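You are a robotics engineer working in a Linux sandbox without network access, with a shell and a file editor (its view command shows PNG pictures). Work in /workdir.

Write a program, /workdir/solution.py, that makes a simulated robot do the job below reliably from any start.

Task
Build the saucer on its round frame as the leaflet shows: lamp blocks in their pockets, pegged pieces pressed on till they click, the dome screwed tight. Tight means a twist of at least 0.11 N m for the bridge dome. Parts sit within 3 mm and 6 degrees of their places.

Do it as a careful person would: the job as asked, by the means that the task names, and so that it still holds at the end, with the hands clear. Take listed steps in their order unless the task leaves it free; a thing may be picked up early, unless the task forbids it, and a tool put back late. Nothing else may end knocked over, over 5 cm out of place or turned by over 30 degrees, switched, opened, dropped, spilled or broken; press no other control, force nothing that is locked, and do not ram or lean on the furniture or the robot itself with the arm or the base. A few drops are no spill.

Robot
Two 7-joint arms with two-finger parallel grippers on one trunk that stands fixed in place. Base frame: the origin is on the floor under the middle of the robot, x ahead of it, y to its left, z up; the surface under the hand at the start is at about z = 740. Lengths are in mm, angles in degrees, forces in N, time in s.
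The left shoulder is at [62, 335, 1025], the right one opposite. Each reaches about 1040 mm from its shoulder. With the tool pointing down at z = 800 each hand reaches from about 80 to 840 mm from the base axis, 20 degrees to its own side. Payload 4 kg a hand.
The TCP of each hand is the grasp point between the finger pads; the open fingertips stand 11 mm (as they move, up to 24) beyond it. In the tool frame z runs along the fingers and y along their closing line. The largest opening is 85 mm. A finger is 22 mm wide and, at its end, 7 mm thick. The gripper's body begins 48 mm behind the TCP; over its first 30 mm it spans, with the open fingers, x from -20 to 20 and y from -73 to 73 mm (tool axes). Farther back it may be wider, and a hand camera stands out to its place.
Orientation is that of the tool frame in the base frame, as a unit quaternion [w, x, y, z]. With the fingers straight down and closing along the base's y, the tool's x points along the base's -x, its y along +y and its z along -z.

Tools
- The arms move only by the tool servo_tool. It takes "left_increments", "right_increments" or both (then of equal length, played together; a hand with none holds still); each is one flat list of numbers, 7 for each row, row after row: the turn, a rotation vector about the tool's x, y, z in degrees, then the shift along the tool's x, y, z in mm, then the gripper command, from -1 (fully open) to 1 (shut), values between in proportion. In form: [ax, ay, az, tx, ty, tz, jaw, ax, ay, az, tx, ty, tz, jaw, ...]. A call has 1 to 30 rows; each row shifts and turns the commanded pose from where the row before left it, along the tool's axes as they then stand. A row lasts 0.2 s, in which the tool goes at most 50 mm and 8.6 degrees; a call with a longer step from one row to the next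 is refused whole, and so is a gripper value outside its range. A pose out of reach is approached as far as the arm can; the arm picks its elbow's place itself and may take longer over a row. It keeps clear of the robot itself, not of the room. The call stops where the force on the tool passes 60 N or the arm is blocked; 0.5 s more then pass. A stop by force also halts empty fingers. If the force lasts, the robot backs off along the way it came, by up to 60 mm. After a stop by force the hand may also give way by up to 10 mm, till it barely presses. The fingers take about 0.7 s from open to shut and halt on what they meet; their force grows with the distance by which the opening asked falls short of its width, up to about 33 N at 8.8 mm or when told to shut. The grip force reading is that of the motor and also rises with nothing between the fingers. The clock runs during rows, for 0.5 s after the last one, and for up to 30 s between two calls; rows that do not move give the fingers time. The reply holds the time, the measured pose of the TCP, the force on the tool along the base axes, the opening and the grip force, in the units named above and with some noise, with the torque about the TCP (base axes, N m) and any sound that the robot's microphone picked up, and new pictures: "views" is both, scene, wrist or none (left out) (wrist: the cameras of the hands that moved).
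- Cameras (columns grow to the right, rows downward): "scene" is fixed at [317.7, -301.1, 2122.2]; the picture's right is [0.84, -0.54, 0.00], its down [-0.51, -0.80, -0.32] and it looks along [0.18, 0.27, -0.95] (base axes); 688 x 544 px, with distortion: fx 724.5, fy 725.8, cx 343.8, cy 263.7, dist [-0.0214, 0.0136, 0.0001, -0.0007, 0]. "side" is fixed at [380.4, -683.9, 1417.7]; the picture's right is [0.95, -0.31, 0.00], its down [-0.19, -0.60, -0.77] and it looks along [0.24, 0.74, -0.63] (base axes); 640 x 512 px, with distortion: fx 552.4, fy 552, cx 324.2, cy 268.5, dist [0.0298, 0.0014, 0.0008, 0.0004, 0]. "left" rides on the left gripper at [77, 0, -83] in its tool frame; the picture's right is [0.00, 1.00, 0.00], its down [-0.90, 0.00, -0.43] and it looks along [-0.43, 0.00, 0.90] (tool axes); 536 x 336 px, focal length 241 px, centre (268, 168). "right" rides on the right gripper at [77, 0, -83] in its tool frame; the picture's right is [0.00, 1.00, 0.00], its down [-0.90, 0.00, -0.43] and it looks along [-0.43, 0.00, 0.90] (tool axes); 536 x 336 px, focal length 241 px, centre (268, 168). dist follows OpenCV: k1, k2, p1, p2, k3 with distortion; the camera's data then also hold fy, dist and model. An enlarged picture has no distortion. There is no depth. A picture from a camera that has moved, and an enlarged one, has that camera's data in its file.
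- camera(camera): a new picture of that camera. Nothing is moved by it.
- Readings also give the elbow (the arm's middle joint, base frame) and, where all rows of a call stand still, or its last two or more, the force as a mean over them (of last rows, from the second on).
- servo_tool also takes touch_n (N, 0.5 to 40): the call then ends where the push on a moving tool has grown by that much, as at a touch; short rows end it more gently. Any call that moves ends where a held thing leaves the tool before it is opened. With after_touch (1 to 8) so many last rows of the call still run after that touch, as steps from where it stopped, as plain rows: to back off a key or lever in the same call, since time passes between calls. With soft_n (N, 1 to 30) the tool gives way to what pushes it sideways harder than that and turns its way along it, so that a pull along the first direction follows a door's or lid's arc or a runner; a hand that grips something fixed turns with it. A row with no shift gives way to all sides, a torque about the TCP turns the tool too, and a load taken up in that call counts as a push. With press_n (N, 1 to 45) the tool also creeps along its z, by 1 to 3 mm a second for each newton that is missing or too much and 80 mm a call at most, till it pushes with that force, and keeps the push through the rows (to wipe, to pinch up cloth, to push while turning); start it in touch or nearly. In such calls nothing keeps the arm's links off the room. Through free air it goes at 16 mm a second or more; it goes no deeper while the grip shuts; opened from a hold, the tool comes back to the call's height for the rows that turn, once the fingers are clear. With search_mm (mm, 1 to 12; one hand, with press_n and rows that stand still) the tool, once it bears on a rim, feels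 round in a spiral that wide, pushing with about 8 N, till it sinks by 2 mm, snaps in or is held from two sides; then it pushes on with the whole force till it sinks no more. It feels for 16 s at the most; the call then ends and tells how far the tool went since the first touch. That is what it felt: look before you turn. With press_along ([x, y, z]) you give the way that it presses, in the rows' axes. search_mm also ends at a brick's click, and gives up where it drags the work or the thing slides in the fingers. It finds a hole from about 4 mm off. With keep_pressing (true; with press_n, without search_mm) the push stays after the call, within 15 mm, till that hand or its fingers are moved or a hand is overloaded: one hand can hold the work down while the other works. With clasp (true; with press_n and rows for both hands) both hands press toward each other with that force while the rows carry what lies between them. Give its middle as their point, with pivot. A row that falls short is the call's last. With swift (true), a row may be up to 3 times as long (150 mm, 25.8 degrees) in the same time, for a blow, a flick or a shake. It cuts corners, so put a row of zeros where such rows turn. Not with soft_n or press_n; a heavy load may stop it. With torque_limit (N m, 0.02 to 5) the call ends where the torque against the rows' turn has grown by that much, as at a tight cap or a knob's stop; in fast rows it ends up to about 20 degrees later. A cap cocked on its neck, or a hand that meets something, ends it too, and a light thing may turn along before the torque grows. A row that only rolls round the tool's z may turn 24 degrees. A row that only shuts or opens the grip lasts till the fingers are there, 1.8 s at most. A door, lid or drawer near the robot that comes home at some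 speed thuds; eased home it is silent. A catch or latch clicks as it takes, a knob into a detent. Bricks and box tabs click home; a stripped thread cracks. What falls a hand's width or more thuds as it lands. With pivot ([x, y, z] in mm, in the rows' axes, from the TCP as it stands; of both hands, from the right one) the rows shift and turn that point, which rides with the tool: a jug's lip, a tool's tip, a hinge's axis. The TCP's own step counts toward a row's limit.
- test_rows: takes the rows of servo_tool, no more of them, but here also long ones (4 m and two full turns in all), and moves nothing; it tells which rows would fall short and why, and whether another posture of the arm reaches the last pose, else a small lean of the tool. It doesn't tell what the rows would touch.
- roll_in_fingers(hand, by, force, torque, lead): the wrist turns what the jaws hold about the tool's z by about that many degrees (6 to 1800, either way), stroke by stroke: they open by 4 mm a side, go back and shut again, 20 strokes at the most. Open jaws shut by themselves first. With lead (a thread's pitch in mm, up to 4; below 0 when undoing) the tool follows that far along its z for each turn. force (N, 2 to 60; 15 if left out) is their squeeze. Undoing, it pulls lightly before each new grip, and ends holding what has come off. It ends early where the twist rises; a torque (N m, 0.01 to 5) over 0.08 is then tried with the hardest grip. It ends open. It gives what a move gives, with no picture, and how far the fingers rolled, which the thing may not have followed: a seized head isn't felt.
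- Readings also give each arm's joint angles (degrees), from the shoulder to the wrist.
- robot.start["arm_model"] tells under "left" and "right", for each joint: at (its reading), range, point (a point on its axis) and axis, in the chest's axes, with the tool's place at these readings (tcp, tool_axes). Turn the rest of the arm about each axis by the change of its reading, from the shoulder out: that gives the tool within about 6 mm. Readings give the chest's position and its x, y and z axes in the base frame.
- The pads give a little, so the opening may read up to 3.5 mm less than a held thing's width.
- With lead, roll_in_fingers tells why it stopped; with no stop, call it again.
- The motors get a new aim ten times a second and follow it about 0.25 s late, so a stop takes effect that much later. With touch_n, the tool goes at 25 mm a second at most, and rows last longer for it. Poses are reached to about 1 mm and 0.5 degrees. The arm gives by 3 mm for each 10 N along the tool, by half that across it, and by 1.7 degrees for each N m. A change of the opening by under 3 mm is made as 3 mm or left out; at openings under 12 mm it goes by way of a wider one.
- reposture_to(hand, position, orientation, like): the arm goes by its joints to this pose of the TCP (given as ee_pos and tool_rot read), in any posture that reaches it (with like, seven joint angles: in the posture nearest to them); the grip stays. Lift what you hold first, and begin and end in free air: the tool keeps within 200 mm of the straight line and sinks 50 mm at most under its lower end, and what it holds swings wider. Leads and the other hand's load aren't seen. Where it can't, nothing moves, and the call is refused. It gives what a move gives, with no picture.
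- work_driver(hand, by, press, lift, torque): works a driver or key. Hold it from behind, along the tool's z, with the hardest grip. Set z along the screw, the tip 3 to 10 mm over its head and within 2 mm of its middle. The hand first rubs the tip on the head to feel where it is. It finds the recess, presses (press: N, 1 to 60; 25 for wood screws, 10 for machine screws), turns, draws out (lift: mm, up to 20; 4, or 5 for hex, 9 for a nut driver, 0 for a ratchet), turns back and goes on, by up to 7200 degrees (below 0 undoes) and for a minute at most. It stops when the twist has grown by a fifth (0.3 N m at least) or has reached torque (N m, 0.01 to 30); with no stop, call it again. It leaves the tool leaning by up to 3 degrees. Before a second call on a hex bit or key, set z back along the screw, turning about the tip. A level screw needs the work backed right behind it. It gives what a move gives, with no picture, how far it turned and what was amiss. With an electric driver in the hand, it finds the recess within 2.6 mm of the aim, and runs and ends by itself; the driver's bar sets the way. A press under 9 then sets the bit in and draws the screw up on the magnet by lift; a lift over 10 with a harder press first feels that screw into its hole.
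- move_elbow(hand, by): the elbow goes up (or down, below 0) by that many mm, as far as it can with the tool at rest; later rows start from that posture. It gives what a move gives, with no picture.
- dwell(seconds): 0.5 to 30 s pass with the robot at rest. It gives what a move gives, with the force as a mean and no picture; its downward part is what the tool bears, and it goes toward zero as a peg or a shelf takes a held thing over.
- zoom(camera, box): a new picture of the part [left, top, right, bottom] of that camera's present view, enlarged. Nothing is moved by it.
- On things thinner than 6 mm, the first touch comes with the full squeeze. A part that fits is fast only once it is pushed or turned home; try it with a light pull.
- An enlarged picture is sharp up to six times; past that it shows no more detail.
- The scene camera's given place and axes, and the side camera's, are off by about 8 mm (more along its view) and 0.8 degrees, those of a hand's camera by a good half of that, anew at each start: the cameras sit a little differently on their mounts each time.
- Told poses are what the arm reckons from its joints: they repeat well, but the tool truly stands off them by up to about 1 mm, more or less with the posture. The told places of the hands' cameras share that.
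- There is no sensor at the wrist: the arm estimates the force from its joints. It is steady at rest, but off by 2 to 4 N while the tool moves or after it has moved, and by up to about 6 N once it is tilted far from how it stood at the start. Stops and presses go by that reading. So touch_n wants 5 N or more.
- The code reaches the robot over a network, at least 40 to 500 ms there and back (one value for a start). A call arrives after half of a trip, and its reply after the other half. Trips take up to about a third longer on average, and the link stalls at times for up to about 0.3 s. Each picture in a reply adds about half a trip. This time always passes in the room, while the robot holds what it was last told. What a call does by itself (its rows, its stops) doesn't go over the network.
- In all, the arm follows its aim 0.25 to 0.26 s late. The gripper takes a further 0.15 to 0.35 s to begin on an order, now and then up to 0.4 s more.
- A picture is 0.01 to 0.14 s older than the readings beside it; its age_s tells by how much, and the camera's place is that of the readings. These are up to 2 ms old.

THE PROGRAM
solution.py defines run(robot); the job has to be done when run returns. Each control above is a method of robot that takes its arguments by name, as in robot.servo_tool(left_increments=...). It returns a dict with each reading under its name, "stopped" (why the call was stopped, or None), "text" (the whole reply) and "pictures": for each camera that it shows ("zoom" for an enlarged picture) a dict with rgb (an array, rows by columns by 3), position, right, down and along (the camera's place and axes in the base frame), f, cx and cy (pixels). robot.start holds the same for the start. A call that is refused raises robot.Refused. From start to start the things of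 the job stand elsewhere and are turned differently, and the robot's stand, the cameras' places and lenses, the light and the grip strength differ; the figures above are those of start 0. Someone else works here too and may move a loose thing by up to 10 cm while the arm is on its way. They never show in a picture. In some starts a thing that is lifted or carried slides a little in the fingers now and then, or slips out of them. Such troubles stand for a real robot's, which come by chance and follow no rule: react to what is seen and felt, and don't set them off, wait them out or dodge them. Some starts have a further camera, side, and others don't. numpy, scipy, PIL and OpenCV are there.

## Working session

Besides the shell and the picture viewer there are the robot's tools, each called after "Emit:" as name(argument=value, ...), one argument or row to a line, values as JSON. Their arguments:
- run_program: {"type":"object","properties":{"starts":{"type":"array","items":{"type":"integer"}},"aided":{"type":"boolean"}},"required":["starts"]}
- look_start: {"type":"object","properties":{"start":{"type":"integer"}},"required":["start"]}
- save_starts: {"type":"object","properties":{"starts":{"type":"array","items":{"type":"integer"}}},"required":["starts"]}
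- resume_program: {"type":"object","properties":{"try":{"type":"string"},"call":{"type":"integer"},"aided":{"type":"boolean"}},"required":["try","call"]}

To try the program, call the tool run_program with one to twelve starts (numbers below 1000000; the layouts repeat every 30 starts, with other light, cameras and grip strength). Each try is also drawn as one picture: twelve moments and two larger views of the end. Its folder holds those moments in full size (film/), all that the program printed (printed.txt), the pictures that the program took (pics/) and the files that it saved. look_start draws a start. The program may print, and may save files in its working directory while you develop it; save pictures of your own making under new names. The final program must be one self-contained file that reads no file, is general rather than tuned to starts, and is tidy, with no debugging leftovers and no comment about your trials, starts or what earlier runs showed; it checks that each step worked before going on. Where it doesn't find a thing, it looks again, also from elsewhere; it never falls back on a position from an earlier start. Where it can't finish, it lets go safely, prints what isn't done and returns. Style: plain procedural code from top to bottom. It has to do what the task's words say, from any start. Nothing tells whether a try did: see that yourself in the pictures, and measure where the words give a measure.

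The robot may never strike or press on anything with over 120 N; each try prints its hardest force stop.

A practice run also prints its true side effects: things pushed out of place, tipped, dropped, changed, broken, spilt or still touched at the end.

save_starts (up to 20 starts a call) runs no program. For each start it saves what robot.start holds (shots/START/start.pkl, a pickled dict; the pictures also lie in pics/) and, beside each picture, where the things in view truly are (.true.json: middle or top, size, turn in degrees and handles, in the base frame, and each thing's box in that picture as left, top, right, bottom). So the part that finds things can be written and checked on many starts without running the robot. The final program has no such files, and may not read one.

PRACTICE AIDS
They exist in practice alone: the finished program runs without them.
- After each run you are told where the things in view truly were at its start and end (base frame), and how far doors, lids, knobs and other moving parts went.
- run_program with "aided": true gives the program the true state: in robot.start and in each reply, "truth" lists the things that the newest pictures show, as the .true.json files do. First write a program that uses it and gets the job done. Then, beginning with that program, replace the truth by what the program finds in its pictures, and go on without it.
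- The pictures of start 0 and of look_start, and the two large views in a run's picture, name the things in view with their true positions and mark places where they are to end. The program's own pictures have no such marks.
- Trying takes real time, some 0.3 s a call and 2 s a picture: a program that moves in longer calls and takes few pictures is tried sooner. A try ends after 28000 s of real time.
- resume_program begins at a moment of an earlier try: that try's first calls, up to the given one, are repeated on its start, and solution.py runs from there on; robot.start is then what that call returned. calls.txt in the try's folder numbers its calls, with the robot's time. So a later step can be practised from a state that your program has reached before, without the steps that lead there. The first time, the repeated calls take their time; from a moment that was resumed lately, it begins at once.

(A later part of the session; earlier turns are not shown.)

```bash
cd /workdir && cat src/50_shapes.py src/55_gripper.py src/60_fit.py
```

```text
# ---------------------------------------------------------------- shapes


def piece(rings, colour, cut=0):
    """Outlines stacked from bottom to top.  With cut 1 it is a hollow from above, with -1 from below."""
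    return {"rings": np.array(rings, float), "colour": colour, "cut": cut}


def drum(profile, colour, cut=0):
    """A round piece from a list of (radius, height)."""
    angles = np.linspace(0, 360, max(24, int(2.2 * np.max(profile, 0)[0])), endpoint=False)
    return piece([polar(r, angles, z) for r, z in profile], colour, cut)


def block(profile, colour, cut=0):
    """A square piece from a list of (half length, half width, height)."""
    along, across = (np.linspace(-1, 1, max(2, int(half)), endpoint=False) for half in profile[0][:2])
    x = np.r_[along, 1 + 0 * across, -along, -1 + 0 * across]
    y = np.r_[-1 + 0 * along, across, 1 + 0 * along, -across]
    return piece([np.c_[a * x, b * y, z + 0 * x] for a, b, z in profile], colour, cut)


def sector(inner, outer, half, low, high, colour, cut=0):
    """A piece of a ring about the saucer's axis.  Its heights are functions of the radius."""
    side = np.linspace(inner, outer, int((outer - inner) / 2.2), endpoint=False)
    out, back = (np.linspace(-half, half, int(r * half / 65) + 2, endpoint=False) for r in (outer, inner))
    r = np.r_[side, outer + 0 * out, inner + outer - side, inner + 0 * back]
    angle = np.r_[-half + 0 * side, out, half + 0 * side, -back]
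    return piece([polar(r, angle, low(r)), polar(r, angle, high(r))], colour, cut)


def moved(T, *pieces):
    return [{**p, "rings": apply(T, p["rings"])} for p in pieces]


def units(vectors):
    return vectors / np.maximum(np.linalg.norm(vectors, axis=-1, keepdims=True), 1e-9)


def mesh(p):
    """The edges of a piece as rows of (middle, stretch, normal, other normal), and its side faces."""
    rings = p["rings"] * [1, 1, -1] if p["cut"] < 0 else p["rings"]
    rings = rings[::-1] if p["cut"] < 0 else rings
    along = np.roll(rings, -1, 1) - rings
    middles = rings + along / 2
    rise = np.diff(rings, axis=0)
    sides = units(np.cross(along[1:] + along[:-1], np.diff(middles, axis=0))) * (-1 if p["cut"] else 1)
    faces = np.concatenate([0 * sides[:1] - UP, sides, 0 * sides[:1] + UP])
    edges = [np.stack([middles, along, faces[:-1], faces[1:]], -2).reshape(-1, 4, 3)]
    spots = []
    for band, normals in enumerate(sides):
        count = int(np.abs(rise[band, :, 2]).max() / 2.5 + 0.7)
        for share in (np.arange(count) + 0.5) / max(count, 1):
            points = rings[band] + share * rise[band]
            edges.append(np.stack([points, rise[band] / count, np.roll(normals, 1, 0), normals], 1))
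            spots.append(np.stack([points + along[band] / 2, normals], 1))
    edges, spots = np.concatenate(edges), np.concatenate(spots + [np.zeros((0, 2, 3))])
    flip = [1, 1, -1 if p["cut"] < 0 else 1]
    return edges * flip, spots * flip


def cells_of(solid, points):
    """Where points, in a solid's own frame, lie on its height maps."""
    cells = ((points[..., :2] - solid["low"][:2]) / solid["cell"] + 0.5).astype(int)
    cells = np.clip(cells, 0, np.array(solid["top"].shape) - 1)
    return cells[..., 0], cells[..., 1]


def contains(solid, points):
    cells = cells_of(solid, points)
    return (points[..., 2] < solid["top"][cells]) & (points[..., 2] > solid["bottom"][cells])


def build(pieces, cell=0.4):
    """A solid: its height maps on a grid, the edges that may show, and spots of its surface with their colours."""
    corners = np.concatenate([p["rings"].reshape(-1, 3) for p in pieces])
    low, high = corners.min(0) - 2.5 * cell, corners.max(0) + 2.5 * cell
    x, y = np.meshgrid(*(np.arange(low[i], high[i], cell) for i in (0, 1)), indexing="ij")
    radius = np.hypot(x, y)
    top, bottom, paint = np.full(x.shape, -99.0), np.full(x.shape, 99.0), np.zeros(x.shape, np.uint8)
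    for p in pieces:
        for ring in p["rings"]:
            outline = np.round((ring[:, 1::-1] - low[1::-1]) / cell * 16).astype(np.int32)
            where = np.nonzero(cv2.fillPoly(np.zeros(x.shape, np.uint8), [outline], 1, shift=4))
            radii = np.hypot(ring[:, 0], ring[:, 1])
            z = np.interp(radius[where], np.sort(radii), ring[np.argsort(radii), 2])
            before = top[where]
            if p["cut"] >= 0:
                top[where] = np.minimum(before, z) if p["cut"] else np.maximum(before, z)
            if p["cut"] <= 0:
                bottom[where] = np.maximum(bottom[where], z) if p["cut"] else np.minimum(bottom[where], z)
            paint[where] = np.where(top[where] != before, COLOURS.index(p["colour"]), paint[where])
    solid = {"low": low, "high": high, "cell": cell, "top": top, "bottom": bottom}

    meshes = [mesh(p) for p in pieces]
    edges = np.concatenate([m[0] for m in meshes])
    steep = np.where(np.abs(edges[:, 2:3, 2]) < np.abs(edges[:, 3:4, 2]), edges[:, 2], edges[:, 3])
    flat = (edges[:, 2] + edges[:, 3] - steep)[:, 2:] * UP
    bent = (edges[:, 2] * edges[:, 3]).sum(1) < 0.99999
    solid["edges"] = edges[bent & ~contains(solid, edges[:, 0] + 1.75 * cell * steep - 0.03 * flat)]

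    plain = (cv2.dilate(paint, np.ones((5, 5))) == cv2.erode(paint, np.ones((5, 5)))) & (top > bottom)
    every = int(np.clip(np.sqrt(plain.sum() / 300), 3, 10))
    plain &= (np.indices(x.shape) % every == 0).all(0)
    lids = [np.stack([np.c_[x[plain], y[plain], z[plain]], np.tile(way * UP, (plain.sum(), 1))], 1)
            for z, way in ((top, 1), (bottom, -1))]
    spots = np.concatenate(lids + [m[1] for m in meshes])
    colours = np.concatenate([paint[plain], np.full(plain.sum(), COLOURS.index(pieces[0]["colour"]))]
                             + [np.full(len(m[1]), COLOURS.index(p["colour"])) for m, p in zip(meshes, pieces)])
    bare = ~contains(solid, spots[:, 0] + 1.75 * cell * spots[:, 1])
    solid["spots"], solid["colours"] = spots[bare], colours[bare]
    solid["points"] = np.concatenate([solid["edges"][:, 0], solid["spots"][:, 0]])
    filled = top > bottom
    solid["areas"] = {COLOURS[c]: (paint[filled] == c).sum() * cell ** 2 for c in np.unique(solid["colours"])}
    solid["centre"] = np.array([x[filled].mean(), y[filled].mean(), (top + bottom)[filled].mean() / 2])
    solid["size"] = np.linalg.norm(solid["points"] - solid["centre"], axis=1).max()
    return solid


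# ---------------------------------------------------------------- the kit

# log(red / green) and log(blue / green), the spread of each, and the range of log brightness against the mat's
TINTS = {"grey": (0.02, -0.01, 0.17, 0.17, -0.1, 1.5), "black": (0.05, 0, 0.25, 0.25, -3, 0.25),
         "white": (0.02, 0, 0.15, 0.15, 0.7, 3), "cream": (0.05, -0.15, 0.15, 0.2, 0.4, 3),
         "amber": (0.2, -0.9, 0.35, 1.0, 0.2, 3), "metal": (0.1, -0.1, 0.3, 0.3, -1, 3),
         "red": (0.95, -0.1, 0.4, 0.4, -0.7, 1), "beacon": (1.15, -0.05, 0.9, 0.3, -1.5, 2),
         "orange": (0.62, -0.85, 0.33, 0.33, -0.1, 1.2), "yellow": (0.24, -1.3, 0.45, 0.45, 0, 1.2),
         "green": (-0.65, -0.56, 0.23, 0.23, -0.5, 0.7), "teal": (-0.68, 0.04, 0.23, 0.23, -0.2, 1),
         "blue": (-0.39, 0.59, 0.25, 0.25, -0.4, 0.8), "purple": (0.37, 0.56, 0.3, 0.3, -0.2, 1),
         "board": (-0.35, -0.35, 0.22, 0.22, -0.3, 0.9), "dome": (-0.45, 0.35, 0.3, 0.3, -0.8, 1.2),
         "mat": (-0.41, -0.19, 0.15, 0.15, -1.5, 0.6), "wood": (0.25, -0.32, 0.18, 0.18, -3, 3)}
COLOURS = list(TINTS)
FLOOR, DECK = 3.0, 8.0  # the frame's floor and the top of its ribs
PANELS = {"yellow": 96, "blue": 152, "red": 40, "black": -40, "orange": -96, "green": -152}
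HULLS = {"teal": -68, "white": 180, "purple": 68}
KIT = ["yellow panel", "blue panel", "red panel", "orange panel", "green panel", "teal hull", "purple hull",
       "black panel", "white hull", "tower", "board", "dome", "beacon", "wedge", "lamp"]  # the most distinct first
ROUND = ("tower", "dome", "beacon")
POCKET = 94.5  # the radius at which the lamps sit
MAT = 10.0  # the mat's thickness
WALL = 210.0  # how far the table reaches beyond the mat's left edge; there is a wall
APRON = 40.0  # how far it reaches beyond the mat's front edge
LEAFLET = 430.0  # the leaflet's width


def at_height(z):
    return lambda r: z + 0 * r


def vault(inner, outer, high, drop, extra=0.0):
    """The top of a deck piece, which falls away towards its rim."""
    return lambda r: high + extra - drop * np.clip((r - inner) / (outer - inner), 0, 1) ** 1.6


def frame_pieces():
    pieces = [drum([(118, 0), (118, DECK)], "grey"), drum([(111, FLOOR), (111, DECK)], "grey", 1),
              drum([(76, FLOOR), (76, DECK)], "grey"), drum([(67, FLOOR), (67, DECK)], "grey", 1),
              drum([(32, FLOOR), (32, DECK)], "grey"), drum([(2.9, DECK), (2.9, 52.2), (2.1, 53)], "metal")]
    for angle in (12, 68, 124, 180, -124, -68, -12):
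        pieces += moved(yaw(angle) @ shift(72, 0, 0), block([(42, 2.6, FLOOR), (42, 2.6, DECK)], "grey"))
    bosses = [(94, a) for a in (26, 61, 78.5, 117, 131, 173, -166, -137, -113.5, -81, -61, -25)]
    bosses += [(50, a) for a in (46, 104, 151, -144, -104, -32)] + [(52, 0), (83, 0)]
    for r, angle in bosses:
        pieces += moved(shift(polar(r, angle)), drum([(5.2, FLOOR), (5.2, DECK)], "grey"),
                        drum([(1.8, DECK), (1.8, DECK + 5), (1.2, DECK + 6)], "grey"))
    for y in (-14, 14):
        pieces += moved(shift(4.8, y, 0), drum([(1.8, DECK), (1.8, DECK + 3), (1.2, DECK + 3.5)], "grey"))
    for colour, angle in PANELS.items():
        pieces += moved(shift(polar(81.5, angle)), drum([(5.2, FLOOR), (5.2, FLOOR + 0.1)], colour))
        pieces += moved(pocket_seat(angle), block([(14.4, 6.4, 0), (14.4, 6.4, 4.6)], "grey"),
                        block([(12.5, 5.0, 0), (13.3, 5.3, 4.6)], "grey", 1))
    for colour, angle in HULLS.items():
        pieces += moved(shift(polar(50, angle + 14)), drum([(5.2, FLOOR), (5.2, FLOOR + 0.1)], colour))
    return pieces


def pocket_seat(angle):
    return yaw(angle) @ shift(POCKET, 0, FLOOR) @ yaw(90)


def lamp_pieces():
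    pieces = [block([(12, 4.5, 0), (12, 4.5, 12)], "cream")]
    for x in (-7, 0, 7):
        pieces += moved(shift(x, 0, 0), drum([(2.1, 12), (2.1, 12.6)], "amber"))
    return pieces


def panel_pieces(colour):
    top = 72, 117, 14.7, 5.6
    return [sector(72, 117, 27.5, at_height(0), vault(*top), "grey"),
            sector(76.5, 92.5, 11, vault(*top), vault(*top, 0.4), colour)]


def hull_pieces(colour):
    top = 28, 71, 28, 4
    return [sector(28, 71, 55.5, at_height(0), vault(*top), "grey"),
            sector(35.7, 47.8, 36.4, vault(*top), vault(*top, 0.4), colour)]


def wedge_pieces():
    top = 28, 117, 28, 8
    pieces = [sector(28, 117, 11.5, at_height(0), vault(*top), "grey")]
    pieces += moved(shift(9.5, 0, 0), sector(20.5, 105.5, 11.5, at_height(0), at_height(18), "grey", -1))
    for x in (52, 83):
        pieces += moved(shift(x, 0, 0), drum([(5, 0), (5, 18)], "grey"), drum([(2.4, 0), (2.4, 7)], "grey", -1))
    return pieces + moved(shift(92, 0, 0), block([(19.8, 12.9, 20), (19.8, 12.9, 33.5)], "grey")) + moved(
        shift(90, 0, 0), drum([(2.4, 33.5), (2.4, 41.6)], "grey"))


def board_pieces():
    pieces = [drum([(23, 8), (23, 9.6)], "board"), drum([(8, 0), (8, 19)], "black"),
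              drum([(3.45, 0), (3.45, 19)], "black", 1)]
    pieces += moved(shift(-16.5, 0, 0), block([(3.5, 7, 9.6), (3.5, 7, 14.9)], "white"))
    for angle in range(-120, 121, 40):
        pieces += moved(yaw(angle) @ shift(18, 0, 0), block([(1.5, 2, 9.6), (1.5, 2, 11)], "cream"))
    return pieces


def tower_pieces():
    return [drum([(26.5, 0), (27, 0.5), (27, 34.6), (25, 36.6)], "grey"), drum([(24.5, 0), (24.5, 22)], "grey", -1),
            drum([(3.4, 0), (3.4, 36.6)], "black", 1)]


def dome_pieces():
    cap = [(19.4 * np.sin(a), 19.4 * np.cos(a) - 2.4) for a in np.radians(np.linspace(50.2, 4, 8))]
    return [drum([(16, 0), (16, 9.3)], "metal"), drum(cap, "dome")]


def beacon_pieces():
    return [drum([(6.9, 0), (6.9, 12.2), (6.1, 13)], "beacon")]


def seat_of(name):
    """A thing's place in the frame's own axes."""
    places = {"dome": (0, 0, DECK + 36.6), "beacon": (90, 0, DECK + 33.7)}
    return yaw({**PANELS, **HULLS}.get(name.split()[0], 0)) @ shift(*places.get(name, (0, 0, DECK)))


def steps():
    """The leaflet's steps in their order."""
    names = ["board", *(colour + " panel" for colour in PANELS), *(colour + " hull" for colour in HULLS),
             "wedge", "tower", "dome", "beacon"]
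    places = [("lamp", pocket_seat(angle)) for angle in PANELS.values()] + [(name, seat_of(name)) for name in names]
    return [{"name": name, "seat": seat, "done": False, "fast": False, "chances": 16} for name, seat in places]


def steps_left():
    return [step for step in S["steps"] if not step["done"]]


def make_solids():
    pieces = {"frame": frame_pieces(), "lamp": lamp_pieces(), "board": board_pieces(), "wedge": wedge_pieces(),
              "tower": tower_pieces(), "dome": dome_pieces(), "beacon": beacon_pieces()}
    pieces.update({colour + " panel": panel_pieces(colour) for colour in PANELS})
    pieces.update({colour + " hull": hull_pieces(colour) for colour in HULLS})
    S["pieces"] = pieces
    S["solids"] = {name: build(pieces[name]) for name in pieces}


# ---------------------------------------------------------------- the gripper's shape

def fingertip(opening):
    """How far the fingertips stand beyond the TCP."""
    return np.sqrt(57.5 ** 2 - (opening / 2 - 5.7) ** 2) - 33


def gripper_boxes(opening):
    """The hand as boxes (lowest corner, highest corner) in the tool frame, from the fingertips upwards."""
    tip, pad = fingertip(opening), opening / 2
    finger = [[[-11, pad, tip - 20], [11, pad + 7.5, tip]],
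              [[-13.5, pad, tip - 40], [13.5, pad + 15, tip - 20]],
              [[-19, pad, -78], [19, pad + 33, tip - 40]]]
    boxes = [[[a[0], min(s * a[1], s * b[1]), a[2]], [b[0], max(s * a[1], s * b[1]), b[2]]]
             for a, b in finger for s in (1, -1)]
    body = [[[-20, -pad - 1, -78], [20, pad + 1, -48]], [[-20, -68, -105], [20, 68, -60]],
            [[-58, -42, -125], [42, 42, -72]], [[-46, -46, -330], [46, 46, -125]]]
    cameras = [[[35, -16, -125], [104, 16, -74]], [[30, -48, -190], [82, 48, -125]]]
    return np.array(boxes + body + cameras, float)


def hand_points(opening):
    """Points all over the hand, in the tool frame."""
    points = []
    for low, high in gripper_boxes(opening):
        counts = np.ceil((high - low) / 10).astype(int)
        shares = np.argwhere(np.ones(counts + 1)) / counts
        points.append(low + (high - low) * shares[((shares == 0) | (shares == 1)).any(1)])
    return np.concatenate(points)


# ---------------------------------------------------------------- fitting a solid's edges to pictures

def span_in_box(starts, rays, low, high):
    """The shares of their lengths at which rays enter and leave a box."""
    rays = np.where(np.abs(rays) < 1e-9, 1e-9, rays)
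    a, b = (low - starts) / rays, (high - starts) / rays
    return np.maximum(np.minimum(a, b).max(-1), 0), np.minimum(np.maximum(a, b).min(-1), 1)


def behind(solid, pose, points, eye):
    """Which points a solid hides from the eye."""
    starts = apply(inv(pose), points)
    rays = apply(inv(pose), eye) - starts
    enter, leave = span_in_box(starts, rays, solid["low"], solid["high"])
    hidden = leave > enter
    shares = enter[hidden, None] + (leave - enter)[hidden, None] * np.linspace(0, 1, 28) ** 1.5
    hidden[hidden] = contains(solid, starts[hidden, None] + shares[..., None] * rays[hidden, None]).any(1)
    return hidden


def in_sight(solid, pose, view, points, normals, others=()):
    """Which surface points lie in the picture, hidden neither by solids nor by the fingers."""
    eye = camera_pose(view)[:3, 3]
    pixels = project(view, points)
    seen = ((pixels > 4) & (pixels < np.array(view["rgb"].shape[1::-1]) - 5)).all(1)
    starts = apply(inv(view["tool"]), points[seen])[:, None]
    boxes = gripper_boxes(view["gap"])[:8] + [[-1.2, -0.5, 0], [1.2, 0.5, 1.2]]
    enter, leave = span_in_box(starts, apply(inv(view["tool"]), eye) - starts, boxes[:, 0], boxes[:, 1])
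    seen[seen] = (leave < enter).all(1)
    lifted = points + 1.75 * solid["cell"] * normals + 0.5 * units(eye - points)
    for other in [(solid, pose), *others]:
        seen[seen] = ~behind(*other, lifted[seen], eye)
    return seen


def facing_edges(solid, pose, towards):
    """The creases and outlines that face an eye: points, directions, outward normals and how clear they are."""
    edges = solid["edges"] @ pose[:3, :3].T
    points, directions, normals = edges[:, 0] + pose[:3, 3], edges[:, 1], edges[:, 2:]
    front = (normals * (towards - points)[:, None]).sum(2) > 0
    crease = (normals[:, 0] * normals[:, 1]).sum(1) < 0.85
    shown = (front[:, 0] != front[:, 1]) | (front[:, 0] & crease)
    normals = normals[shown] * front[shown, :, None]
    lit = normals[:, :, 2].max(1)
    clear = np.interp(lit, [0.2, 0.8], [0.3, 1.0])
    return points[shown], directions[shown], units(normals.sum(1)), clear


def evenly(keep, stretches, most):
    """The numbers of some of the kept edges, evenly spread over their length."""
    lengths = np.linalg.norm(stretches, axis=1) * keep
    return np.nonzero(np.diff(np.floor(np.cumsum(lengths) / max(lengths.sum() / most, 1.0)), prepend=0))[0]


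def visible_edges(solid, pose, view, others=(), most=700):
    points, directions, normals, clear = facing_edges(solid, pose, camera_pose(view)[:3, 3])
    keep = evenly(in_sight(solid, pose, view, points, normals, others), directions, most)
    return apply(inv(pose), points[keep]), units(directions[keep]) @ pose[:3, :3], clear[keep]


def smoothed(view, level):
    """The picture, made smaller by so many halvings."""
    if level not in view.setdefault("levels", {}):
        view["levels"][level] = cv2.pyrDown(smoothed(view, level - 1)) if level else cv2.GaussianBlur(
            view["rgb"].astype(np.float32), (0, 0), 0.7)
    return view["levels"][level]


def find_edges(view, pixels, normals, reach):
    """Looks along each normal for the nearest clear edge.  Gives its offset in pixels and its strength."""
    level = int(np.clip(np.log2(reach / 4.5), 0, 3))
    scale = 2 ** level
    offsets = np.arange(-np.ceil(2 * reach / scale) - 2, np.ceil(2 * reach / scale) + 3) / 2
    line = pixels[:, None] / scale + offsets[:, None] * normals[:, None]
    beside = 1.3 * normals[:, None, ::-1] * [1, -1]
    colours = sum(cv2.remap(smoothed(view, level), (line + side * beside).astype(np.float32), None,
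                            cv2.INTER_CUBIC, borderMode=cv2.BORDER_REPLICATE) for side in (-1, 0, 1)) / 3
    slope = np.linalg.norm(colours[:, 2:] - colours[:, :-2], axis=2)
    before, here, after, offsets = slope[:, :-2], slope[:, 1:-1], slope[:, 2:], offsets[2:-2] * scale
    strength = np.where((here >= before) & (here > after), here / (here + 15), 0)
    best = np.arange(len(pixels)), np.argmax(strength * np.exp(-0.5 * (offsets / reach) ** 2), 1)
    fine = 0.25 * scale * (before[best] - after[best]) / np.minimum(before[best] - 2 * here[best] + after[best], -1e-6)
    return offsets[best[1]] + np.clip(fine, -scale / 4, scale / 4), strength[best]


def edge_rows(solid, pose, view, edges, reach):
    """For each edge point: how a motion of the solid shifts it, its miss (both in mm) and its strength."""
    camera = camera_pose(view)
    points = apply(pose, edges[0])
    pixels = project(view, points)
    normals = units((project(view, points + 0.1 * edges[1] @ pose[:3, :3].T) - pixels)[:, ::-1] * [1, -1])
    local = apply(inv(camera), points)
    size = np.maximum(local[:, 2], 20) / view["f"]
    pull = np.c_[normals, -(normals * local[:, :2]).sum(1) / np.maximum(local[:, 2], 20)] @ camera[:3, :3].T
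    offsets, strength = find_edges(view, pixels, normals, np.clip(reach / size.mean(), 1.6, 50))
    levers = np.radians(np.cross(points - apply(pose, solid["centre"]), pull))
    return np.c_[pull, levers], offsets * size, strength, size.mean()


def nudged(solid, pose, step):
    return shift(step[:3]) @ about(apply(pose, solid["centre"]), step[3:]) @ pose


def fit(solid, pose, views, reaches=(5, 3, 2, 1, 0.5), doubt=(10, 10, 10, 15, 15, 15), others=(), axes=np.eye(4)):
    """Moves a solid till its edges lie on those of the pictures.

    The search for edges narrows through the reaches.  The doubt tells how far the given pose may be off,
    along and about the given axes.  Gives the pose, the share of the edges that were met, and the information matrix.
    """
    weigh = np.kron(np.eye(2), axes[:3, :3]) / doubt
    prior, start = weigh @ weigh.T, pose
    met, information = 0.0, prior
    for reach in reaches:
        seen = [(view, visible_edges(solid, pose, view, others)) for view in views]
        seen = [(view, edges) for view, edges in seen if len(edges[0]) > 8]
        if not seen:
            return pose, 0.0, prior
        clear = np.concatenate([edges[2] for _, edges in seen])
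        for _ in range(2):
            rows = [edge_rows(solid, pose, view, edges, reach) for view, edges in seen]
            J, miss, strength = (np.concatenate([row[i] for row in rows]) for i in range(3))
            pixel = np.concatenate([np.full(len(row[1]), row[3]) for row in rows])
            spread = np.maximum(reach / 3, 0.5 * pixel + 0.05)
            gone = np.r_[apply(pose, solid["centre"]) - apply(start, solid["centre"]), rotvec(pose @ inv(start))]
            step = np.zeros(6)
            for softness in (2, 1.5, 1, 1):
                close = 1 / (1 + ((miss - J @ step) / (softness * spread)) ** 2)
                weights = 0.15 * clear * strength ** 2 * (close / spread) ** 2
                information = J.T @ (weights[:, None] * J) + prior
                step = np.linalg.solve(information, J.T @ (weights * miss) - prior @ gone)
            pose = nudged(solid, pose, step)
        hits = np.minimum(1.6 * strength, 1) * np.exp(-((miss - J @ step) / (pixel + 0.25)) ** 2)
        met = hits @ clear / clear.sum()
    return pose, met, information


def around(pose, mm):
    """A pose, and others in a ring about it."""
    return [pose] + [shift(polar(mm, angle)) @ pose for angle in range(0, 360, 45)]


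def looks_alike(solid, A, B, views):
    """Whether two poses differ in little but their distance from the cameras."""
    a, b = apply(A, solid["centre"]), apply(B, solid["centre"])
    sights = [unit(a - camera_pose(view)[:3, 3]) for view in views]
    return np.linalg.norm(np.cross(b - a, sights), axis=1).max() < 1.2 and distance(A, B)[1] < 4


def best_fit(solid, starts, views, *arguments, **options):
    """Fits from the first start.  Unless that is very good, a different and clearly better fit replaces it."""
    first = fit(solid, starts[0], views, *arguments, **options)
    others = [fit(solid, start, views, *arguments, **options) for start in starts[1:] if first[1] < 0.85]
    better = [other for other in others
              if other[1] > first[1] + 0.08 and not looks_alike(solid, first[0], other[0], views)]
    return max([first] + better, key=lambda result: result[1])
```

```bash
cd /workdir && cat src/65_search.py
```

```text
# ---------------------------------------------------------------- finding a solid in pictures

def tints(rgb):
    rgb = np.log(rgb.astype(np.float32) + 4)
    return np.stack([rgb[..., 0] - rgb[..., 1], rgb[..., 2] - rgb[..., 1], np.log(np.exp(rgb).mean(-1))], -1)


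def colour_cast(views):
    """How far a camera's tints are off, judged by the mat."""
    pixels = np.concatenate([tints(view["rgb"][::4, ::4]).reshape(-1, 3) for view in views])[:, :2]
    return np.median(pixels[pixels[:, 0] < -0.22], 0) - TINTS["mat"][:2]


def true_tints(view, rgb):
    """Tints without the camera's cast, and brightness against that of the mat."""
    if "cast" not in view:
        pixels = tints(view["rgb"][::4, ::4]).reshape(-1, 3) - [*S["cast"][view["hand"]], 0]
        shades = np.where(pixels[:, 0] < -0.22, 0, np.where(pixels[:, 1] < -0.25, 0.33, 0.5))
        mat = pixels[:, 0] < -0.22
        lit = mat if mat.mean() > 0.1 else pixels[:, 2] > np.median(pixels[:, 2]) - 0.5
        view["cast"] = np.array([*S["cast"][view["hand"]], np.median((pixels[:, 2] - shades)[lit])], np.float32)
    return tints(rgb) - view["cast"]


def likeness(values, colour):
    """How well tints agree with a colour, from 0 to 1."""
    a, b, spread_a, spread_b, dark, bright = TINTS[colour]
    off = np.maximum(dark - values[..., 2], 0) + np.maximum(values[..., 2] - bright, 0)
    return np.exp(-np.hypot((values[..., 0] - a) / spread_a, (values[..., 1] - b) / spread_b) ** 3 - (off / 0.2) ** 2)


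def ground(view, pixels, z):
    """Where the rays of pixels meet a level plane."""
    camera = camera_pose(view)
    pixels = np.asarray(pixels, float)
    rays = np.concatenate([(pixels - view["centre"]) / view["f"], 1 + 0 * pixels[..., :1]], -1) @ camera[:3, :3].T
    return camera[:3, 3] + rays * (camera[2, 3] - z) / np.maximum(-rays[..., 2:], 0.5)


def level_view(view, grid, cell):
    """The true tints that a picture shows on a grid of points, its colours there, and where it shows them."""
    pixels = project(view, grid).astype(np.float32)
    size = np.linalg.norm(camera_pose(view)[2, 3] - grid[0, 0, 2]) / view["f"]
    level = int(np.clip(np.log2(cell / size), 0, 3))
    rgb = cv2.remap(smoothed(view, level), pixels / 2 ** level, None, cv2.INTER_LINEAR, borderMode=cv2.BORDER_REPLICATE)
    return true_tints(view, rgb), rgb, ((pixels > 1) & (pixels < np.array(view["rgb"].shape[1::-1]) - 2)).all(-1)


def level_grid(low, high, cell, z):
    x, y = np.meshgrid(np.arange(low[0], high[0], cell), np.arange(low[1], high[1], cell), indexing="ij")
    return np.stack([x, y, z + 0 * x], -1)


def covered(view, grid, points):
    """Where a thing, given by some points, and a margin around it hide a level grid from a camera."""
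    eye, corner = camera_pose(view)[:3, 3], grid[0, 0]
    points = points[points[:, 2] < eye[2] - 40]
    cell, mask = grid[1, 0, 0] - corner[0], np.zeros(grid.shape[:2], np.uint8)
    if len(points):
        cells = (eye + (points - eye) * (eye[2] - corner[2]) / (eye[2] - points[:, 2:]) - corner) / cell
        outline = cv2.convexHull(np.round(cells[:, 1::-1]).astype(np.int32))
        cv2.polylines(cv2.fillConvexPoly(mask, outline, 1), [outline], True, 1, int(16 / cell))
    return mask > 0


def plan(view, cell):
    """A picture redrawn as from straight above, with a blurred map of the directions of its edges."""
    if cell not in view.setdefault("plans", {}):
        corners = ground(view, [[0, 0], [WIDTH, 0], [0, HEIGHT], [WIDTH, HEIGHT]], S["table"] + 20)
        grid = level_grid(corners.min(0), corners.max(0), cell, S["table"] + 20)
        values, rgb, shown = level_view(view, grid, cell)
        shown &= ~covered(view, grid, S["leaflet"])
        gx, gy = (cv2.Sobel(rgb, -1, *order) / 8 for order in ((0, 1), (1, 0)))
        xx, yy, xy = (gx * gx).sum(2), (gy * gy).sum(2), (gx * gy).sum(2)
        field = np.stack([yy - xx, -2 * xy], -1) * (shown / (xx + yy + 15 ** 2))[..., None]
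        view["plans"][cell] = {"corner": grid[0, 0].copy(), "tints": values, "shown": shown,
                               "field": 1.5 * cv2.GaussianBlur(field.astype(np.float32), (0, 0), 1.0)}
    return view["plans"][cell]


def upper_spots(solid, pose, sees):
    """The spots of a solid that face up and are seen, by their colours."""
    points, normals = apply(pose, solid["spots"][:, 0]), solid["spots"][:, 1] @ pose[:3, :3].T
    keep = normals[:, 2] > 0.6
    keep[keep] = sees(points[keep], normals[keep])
    groups = {COLOURS[c]: points[keep & (solid["colours"] == c)] for c in np.unique(solid["colours"][keep])}
    return {colour: group[::len(group) // 40 + 1] for colour, group in groups.items() if len(group) > 2}


def template(solid, lie):
    """What a solid that lies a certain way shows from straight above."""
    pose = lie @ shift(-solid["centre"])

    def sees(points, normals):
        return ~behind(solid, pose, points + 0.7 * normals + 0.5 * UP, 1e4 * UP)

    points, stretches, normals, clear = facing_edges(solid, pose, 1e4 * UP)
    keep = evenly((clear > 0.6) & sees(points, normals), stretches, 30 + 2 * solid["size"])
    return {"pose": pose, "edges": points[keep], "angles": np.degrees(np.arctan2(*stretches[keep, 1::-1].T)),
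            "spots": upper_spots(solid, pose, sees), "top": points[keep, 2].mean(),
            "foot": apply(pose, solid["points"])[:, 2].min()}


def possible_lies(name):
    """The ways that a thing may lie, as turns from upright."""
    if name == "lamp":
        return [turn([0, pitch, 0]) @ turn([roll, 0, 0])
                for roll, pitch in ((0, 0), (45, 0), (90, 0), (0, 38), (90, 38), (0, 90))]
    if name == "wedge":
        sides = [turn([side * roll, 0, 0]) @ yaw(-side * 11.5) for side in (1, -1) for roll in (45, 90, 125, 155)]
        return [np.eye(4), turn([180, 0, 0])] + sides
    if name == "board":
        return [np.eye(4)] + [turn(polar(lean, axis)) for lean in (28, 48) for axis in range(0, 360, 90)]
    pitches = {"beacon": [45, 90], "dome": [18, 33], "tower": [16]}.get(name, [])
    return [np.eye(4)] + [turn([0, pitch, 0]) for pitch in pitches]


def guesses(name, view, allowed):
    """Rough poses of a thing in one picture, each with a score.  allowed tells where its middle may be."""
    solid = S["solids"][name]
    cell = 1.0 if solid["size"] < 25 else 2.0 if solid["size"] < 100 else 2.5
    flat, eye, found = plan(view, cell), camera_pose(view)[:3, 3], []
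    if "templates" not in solid:
        solid["templates"] = [template(solid, lie) for lie in possible_lies(name)]
    colours = {colour: (likeness(flat["tints"], colour) * flat["shown"]).astype(np.float32)
               for colour in {colour for shape in solid["templates"] for colour in shape["spots"]}}
    grid = flat["corner"] + np.pad(cell * np.indices(flat["shown"].shape).transpose(1, 2, 0), [(0, 0), (0, 0), (0, 1)])
    for shape in solid["templates"]:
        scale = (eye[2] - S["table"] - 20) / (eye[2] - S["table"] - 8 - shape["top"] + shape["foot"]) / cell
        likely = flat["shown"].copy()
        for colour, spots in shape["spots"].items():
            width = 2 * int(scale * np.hypot(*spots[:, :2].T).max()) + 3
            wanted = 0.25 * min(solid["areas"][colour] * scale ** 2, 0.5 * width ** 2)
            if name != "frame" or colour == "grey":
                likely &= cv2.boxFilter(colours[colour], -1, (width, width), normalize=False) > wanted
        cells = np.argwhere(likely)[allowed(grid[likely])]
        stride = int(np.sqrt(len(cells) / 1500)) + 1
        cells = cells[(cells % stride == 0).all(1)]
        if not len(cells):
            continue
        rim = int(scale * solid["size"]) + 2
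        rows = flat["shown"].shape[1] + 2 * rim
        starts = (cells + rim) @ [rows, 1]
        field = np.pad(flat["field"][..., 0] + 1j * flat["field"][..., 1], rim).ravel()
        maps = {colour: np.pad(colours[colour], rim).ravel() for colour in shape["spots"]}
        angles = np.arange(0, 360, min(12, 200 * cell / solid["size"]))
        angles = angles[:1] if name in ROUND and tilt(shape["pose"]) < 1 else angles
        scores = np.zeros((len(angles), len(cells)))
        for i, angle in enumerate(angles):
            def places(points):
                return starts[:, None] + np.round(scale * apply(yaw(angle), points)[:, :2]).astype(int) @ [rows, 1]

            wave = np.exp(-2j * np.radians(shape["angles"] + angle)).astype(np.complex64)
            scores[i] = (field[places(shape["edges"])] @ wave).real / len(wave)
            scores[i] += np.mean([maps[colour][places(spots)].mean(1) for colour, spots in shape["spots"].items()], 0)
        for _ in range(8 if name == "lamp" else 2):
            i, k = np.unravel_index(np.argmax(scores), scores.shape)
            pose = stood(solid, yaw(angles[i]) @ shape["pose"], shape["top"], eye, grid[tuple(cells[k])])
            found.append((scores[i, k], pose))
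            near = np.hypot(*(cells - cells[k]).T) * cell < 0.6 * solid["size"]
            scores[np.ix_(np.abs(wrap(angles - np.array(angles[i]))) < (999 if name == "lamp" else 40), near)] = 0
    return found


def support(points):
    """The height of the mat or the table under points."""
    return S["table"] + MAT * on_mat(points)


def over_frame(points):
    """How high the frame, as far as it is built, stands over the mat under points."""
    solid = S["solids"]["frame"]
    return np.maximum(solid["top"][cells_of(solid, apply(inv(S["frame"]), points))], 0) if "frame" in S else 0.0


def stood(solid, pose, top, eye, through):
    """Stands a centred solid on what is under it so that its top, seen from the eye, shows at a given point."""
    position = through
    for _ in range(2):
        points = apply(shift(*position[:2], 0) @ pose, solid["points"][::5])
        low = points[:, 2] < points[:, 2].min() + 3
        raised = 0 if solid is S["solids"]["frame"] else np.percentile(over_frame(points[low]), 80)
        z = support(points[low]).mean() + raised - points[:, 2].min()
        position = eye + (through - eye) * (z + top - eye[2]) / (through[2] - eye[2]) - top * UP
    return shift(position) @ pose


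def colours_met(solid, pose, views, others=()):
    """How well the pictures show a solid's colours where they belong, from 0 to 1."""
    shares = {}
    for view in views:
        spots = upper_spots(solid, pose, lambda points, normals: in_sight(solid, pose, view, points, normals, others))
        for colour, points in spots.items():
            u, v = np.round(project(view, points)).astype(int).T
            shares.setdefault(colour, []).extend(likeness(true_tints(view, smoothed(view, 0)[v, u]), colour))
    return np.mean([np.mean(share) for share in shares.values()]) if shares else 0.0


def showing(views, solid, pose, most=3):
    """The pictures that show a solid's middle, those from steepest above first."""
    centre, half = apply(pose, solid["centre"]), np.array([WIDTH, HEIGHT]) / 2
    views = [view for view in views if (np.abs(project(view, centre) - half) < half).all()]
    return sorted(views, key=lambda view: unit(centre - camera_pose(view)[:3, 3])[2])[:most]


def lights_showing(pose, view):
    """How squarely a lamp block's top faces a camera, and how much yellower it is where the lights belong."""
    spots = np.array([[x, y, 12.2] for y in (0, -3.2, 3.2) for x in (-7, 0, 7)])
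    points = apply(pose, spots)
    if not in_sight(S["solids"]["lamp"], pose, view, points, np.tile(pose[:3, 2], (9, 1))).all():
        return 0.0, 0.0
    pixels = project(view, points[None]).astype(np.float32)
    blue = tints(cv2.remap(smoothed(view, 0), pixels, None, cv2.INTER_LINEAR))[0, :, 1]
    return unit(camera_pose(view)[:3, 3] - points[1]) @ pose[:3, 2], np.median(blue[3:]) - blue[:3].mean()


def right_way_up(pose, views):
    """A lamp block's outline fits two ways.  Its top shows the lights in some picture, its bottom in none."""
    poses = pose, pose @ about([0, 0, 6], [180, 0, 0])
    sights = [(*lights_showing(poses[face], view), face) for face in (0, 1) for view in views]
    _, yellower, face = max(sights, key=lambda sight: sight[1] * min(sight[0], 0.4))
    return poses[face if yellower > 0.1 else 1 - max(sights)[2]]


def levelled(solid, pose, most):
    """A pose set exactly level, where the thing leans only so many degrees and its middle is carried.

    A small thing, whose distance the pictures tell poorly, is also set close on what carries it.
    """
    axis = max((sign * pose[:3, i] for i in range(3) for sign in (1, -1)), key=lambda axis: axis[2])
    points = apply(pose, [solid["centre"], *solid["points"]])
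    heights = support(points) + over_frame(points)
    if angle_between(axis, UP) > most or heights[0] < heights.max() and not on_post(points[0]):
        return pose
    pose = about(points[0], unit(np.cross(axis, UP)) * angle_between(axis, UP)) @ pose
    above = apply(pose, solid["points"])[:, 2].min() - heights[0]
    if solid["size"] < 20 and abs(above) < 5.5 and not on_frame(points[0]):
        pose = shift(0, 0, np.clip(above, -1.5, 1.5) - above) @ pose
    return pose


def sunk(solid, pose):
    """The share of a solid that would lie inside the frame."""
    points = apply(pose, solid["points"])
    heights = over_frame(points)
    return np.mean((heights > 0) & (points[:, 2] < S["frame"][2, 3] + heights - 2))


def refined(name, pose, views, reaches=(6, 4, 3, 2, 1)):
    """How well the pictures agree with a rough pose once it is fitted to them, and that pose."""
    solid = S["solids"][name]
    views = showing(views, solid, pose)
    near_frame = name != "frame" and on_frame(apply(pose, solid["centre"]), 30)
    others = [(S["solids"]["frame"], S["frame"])] if near_frame else []
    scale = np.clip(solid["size"] / 30, 0.6, 1)
    pose, met, _ = fit(solid, pose, views, [scale * reach for reach in reaches], (5, 5, 4, 12, 12, 12), others)
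    if name == "lamp" and views:
        pose, met, _ = fit(solid, right_way_up(pose, views), views, [0.5], others=others)
    return (2 * met + colours_met(solid, pose, views, others)) / 3 - (sunk(solid, pose) if others else 0), pose


def other_lies(name, pose):
    """Poses with the same middle, for each way that a thing may lie and all round."""
    centre = S["solids"][name]["centre"]
    return [shift(apply(pose, centre)) @ yaw(spin) @ lie @ shift(-centre) for lie in possible_lies(name)
            for spin in range(0, 360, 360 if name in ROUND and tilt(lie) < 1 else 30)]


def search(name, views, allowed, tries, alike):
    """The poses at which the pictures may show a thing, the best first, each with its agreement.

    So many guesses are tried in all, and so many at one place.
    """
    solid, places, found = S["solids"][name], [], []
    for score, pose in sorted((g for view in views for g in guesses(name, view, allowed)), key=lambda guess: -guess[0]):
        place = apply(pose, solid["centre"])
        near = sum(np.hypot(*(place - other)[:2]) < 0.8 * solid["size"] for other in places)
        if score > 0.45 and len(places) < tries and near < alike:
            places.append(place)
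            found.append(refined(name, pose, views))
    found = [(score, pose) for score, pose in found if allowed(apply(pose, [solid["centre"]]))[0]]
    return sorted(found, key=lambda entry: -entry[0])
```

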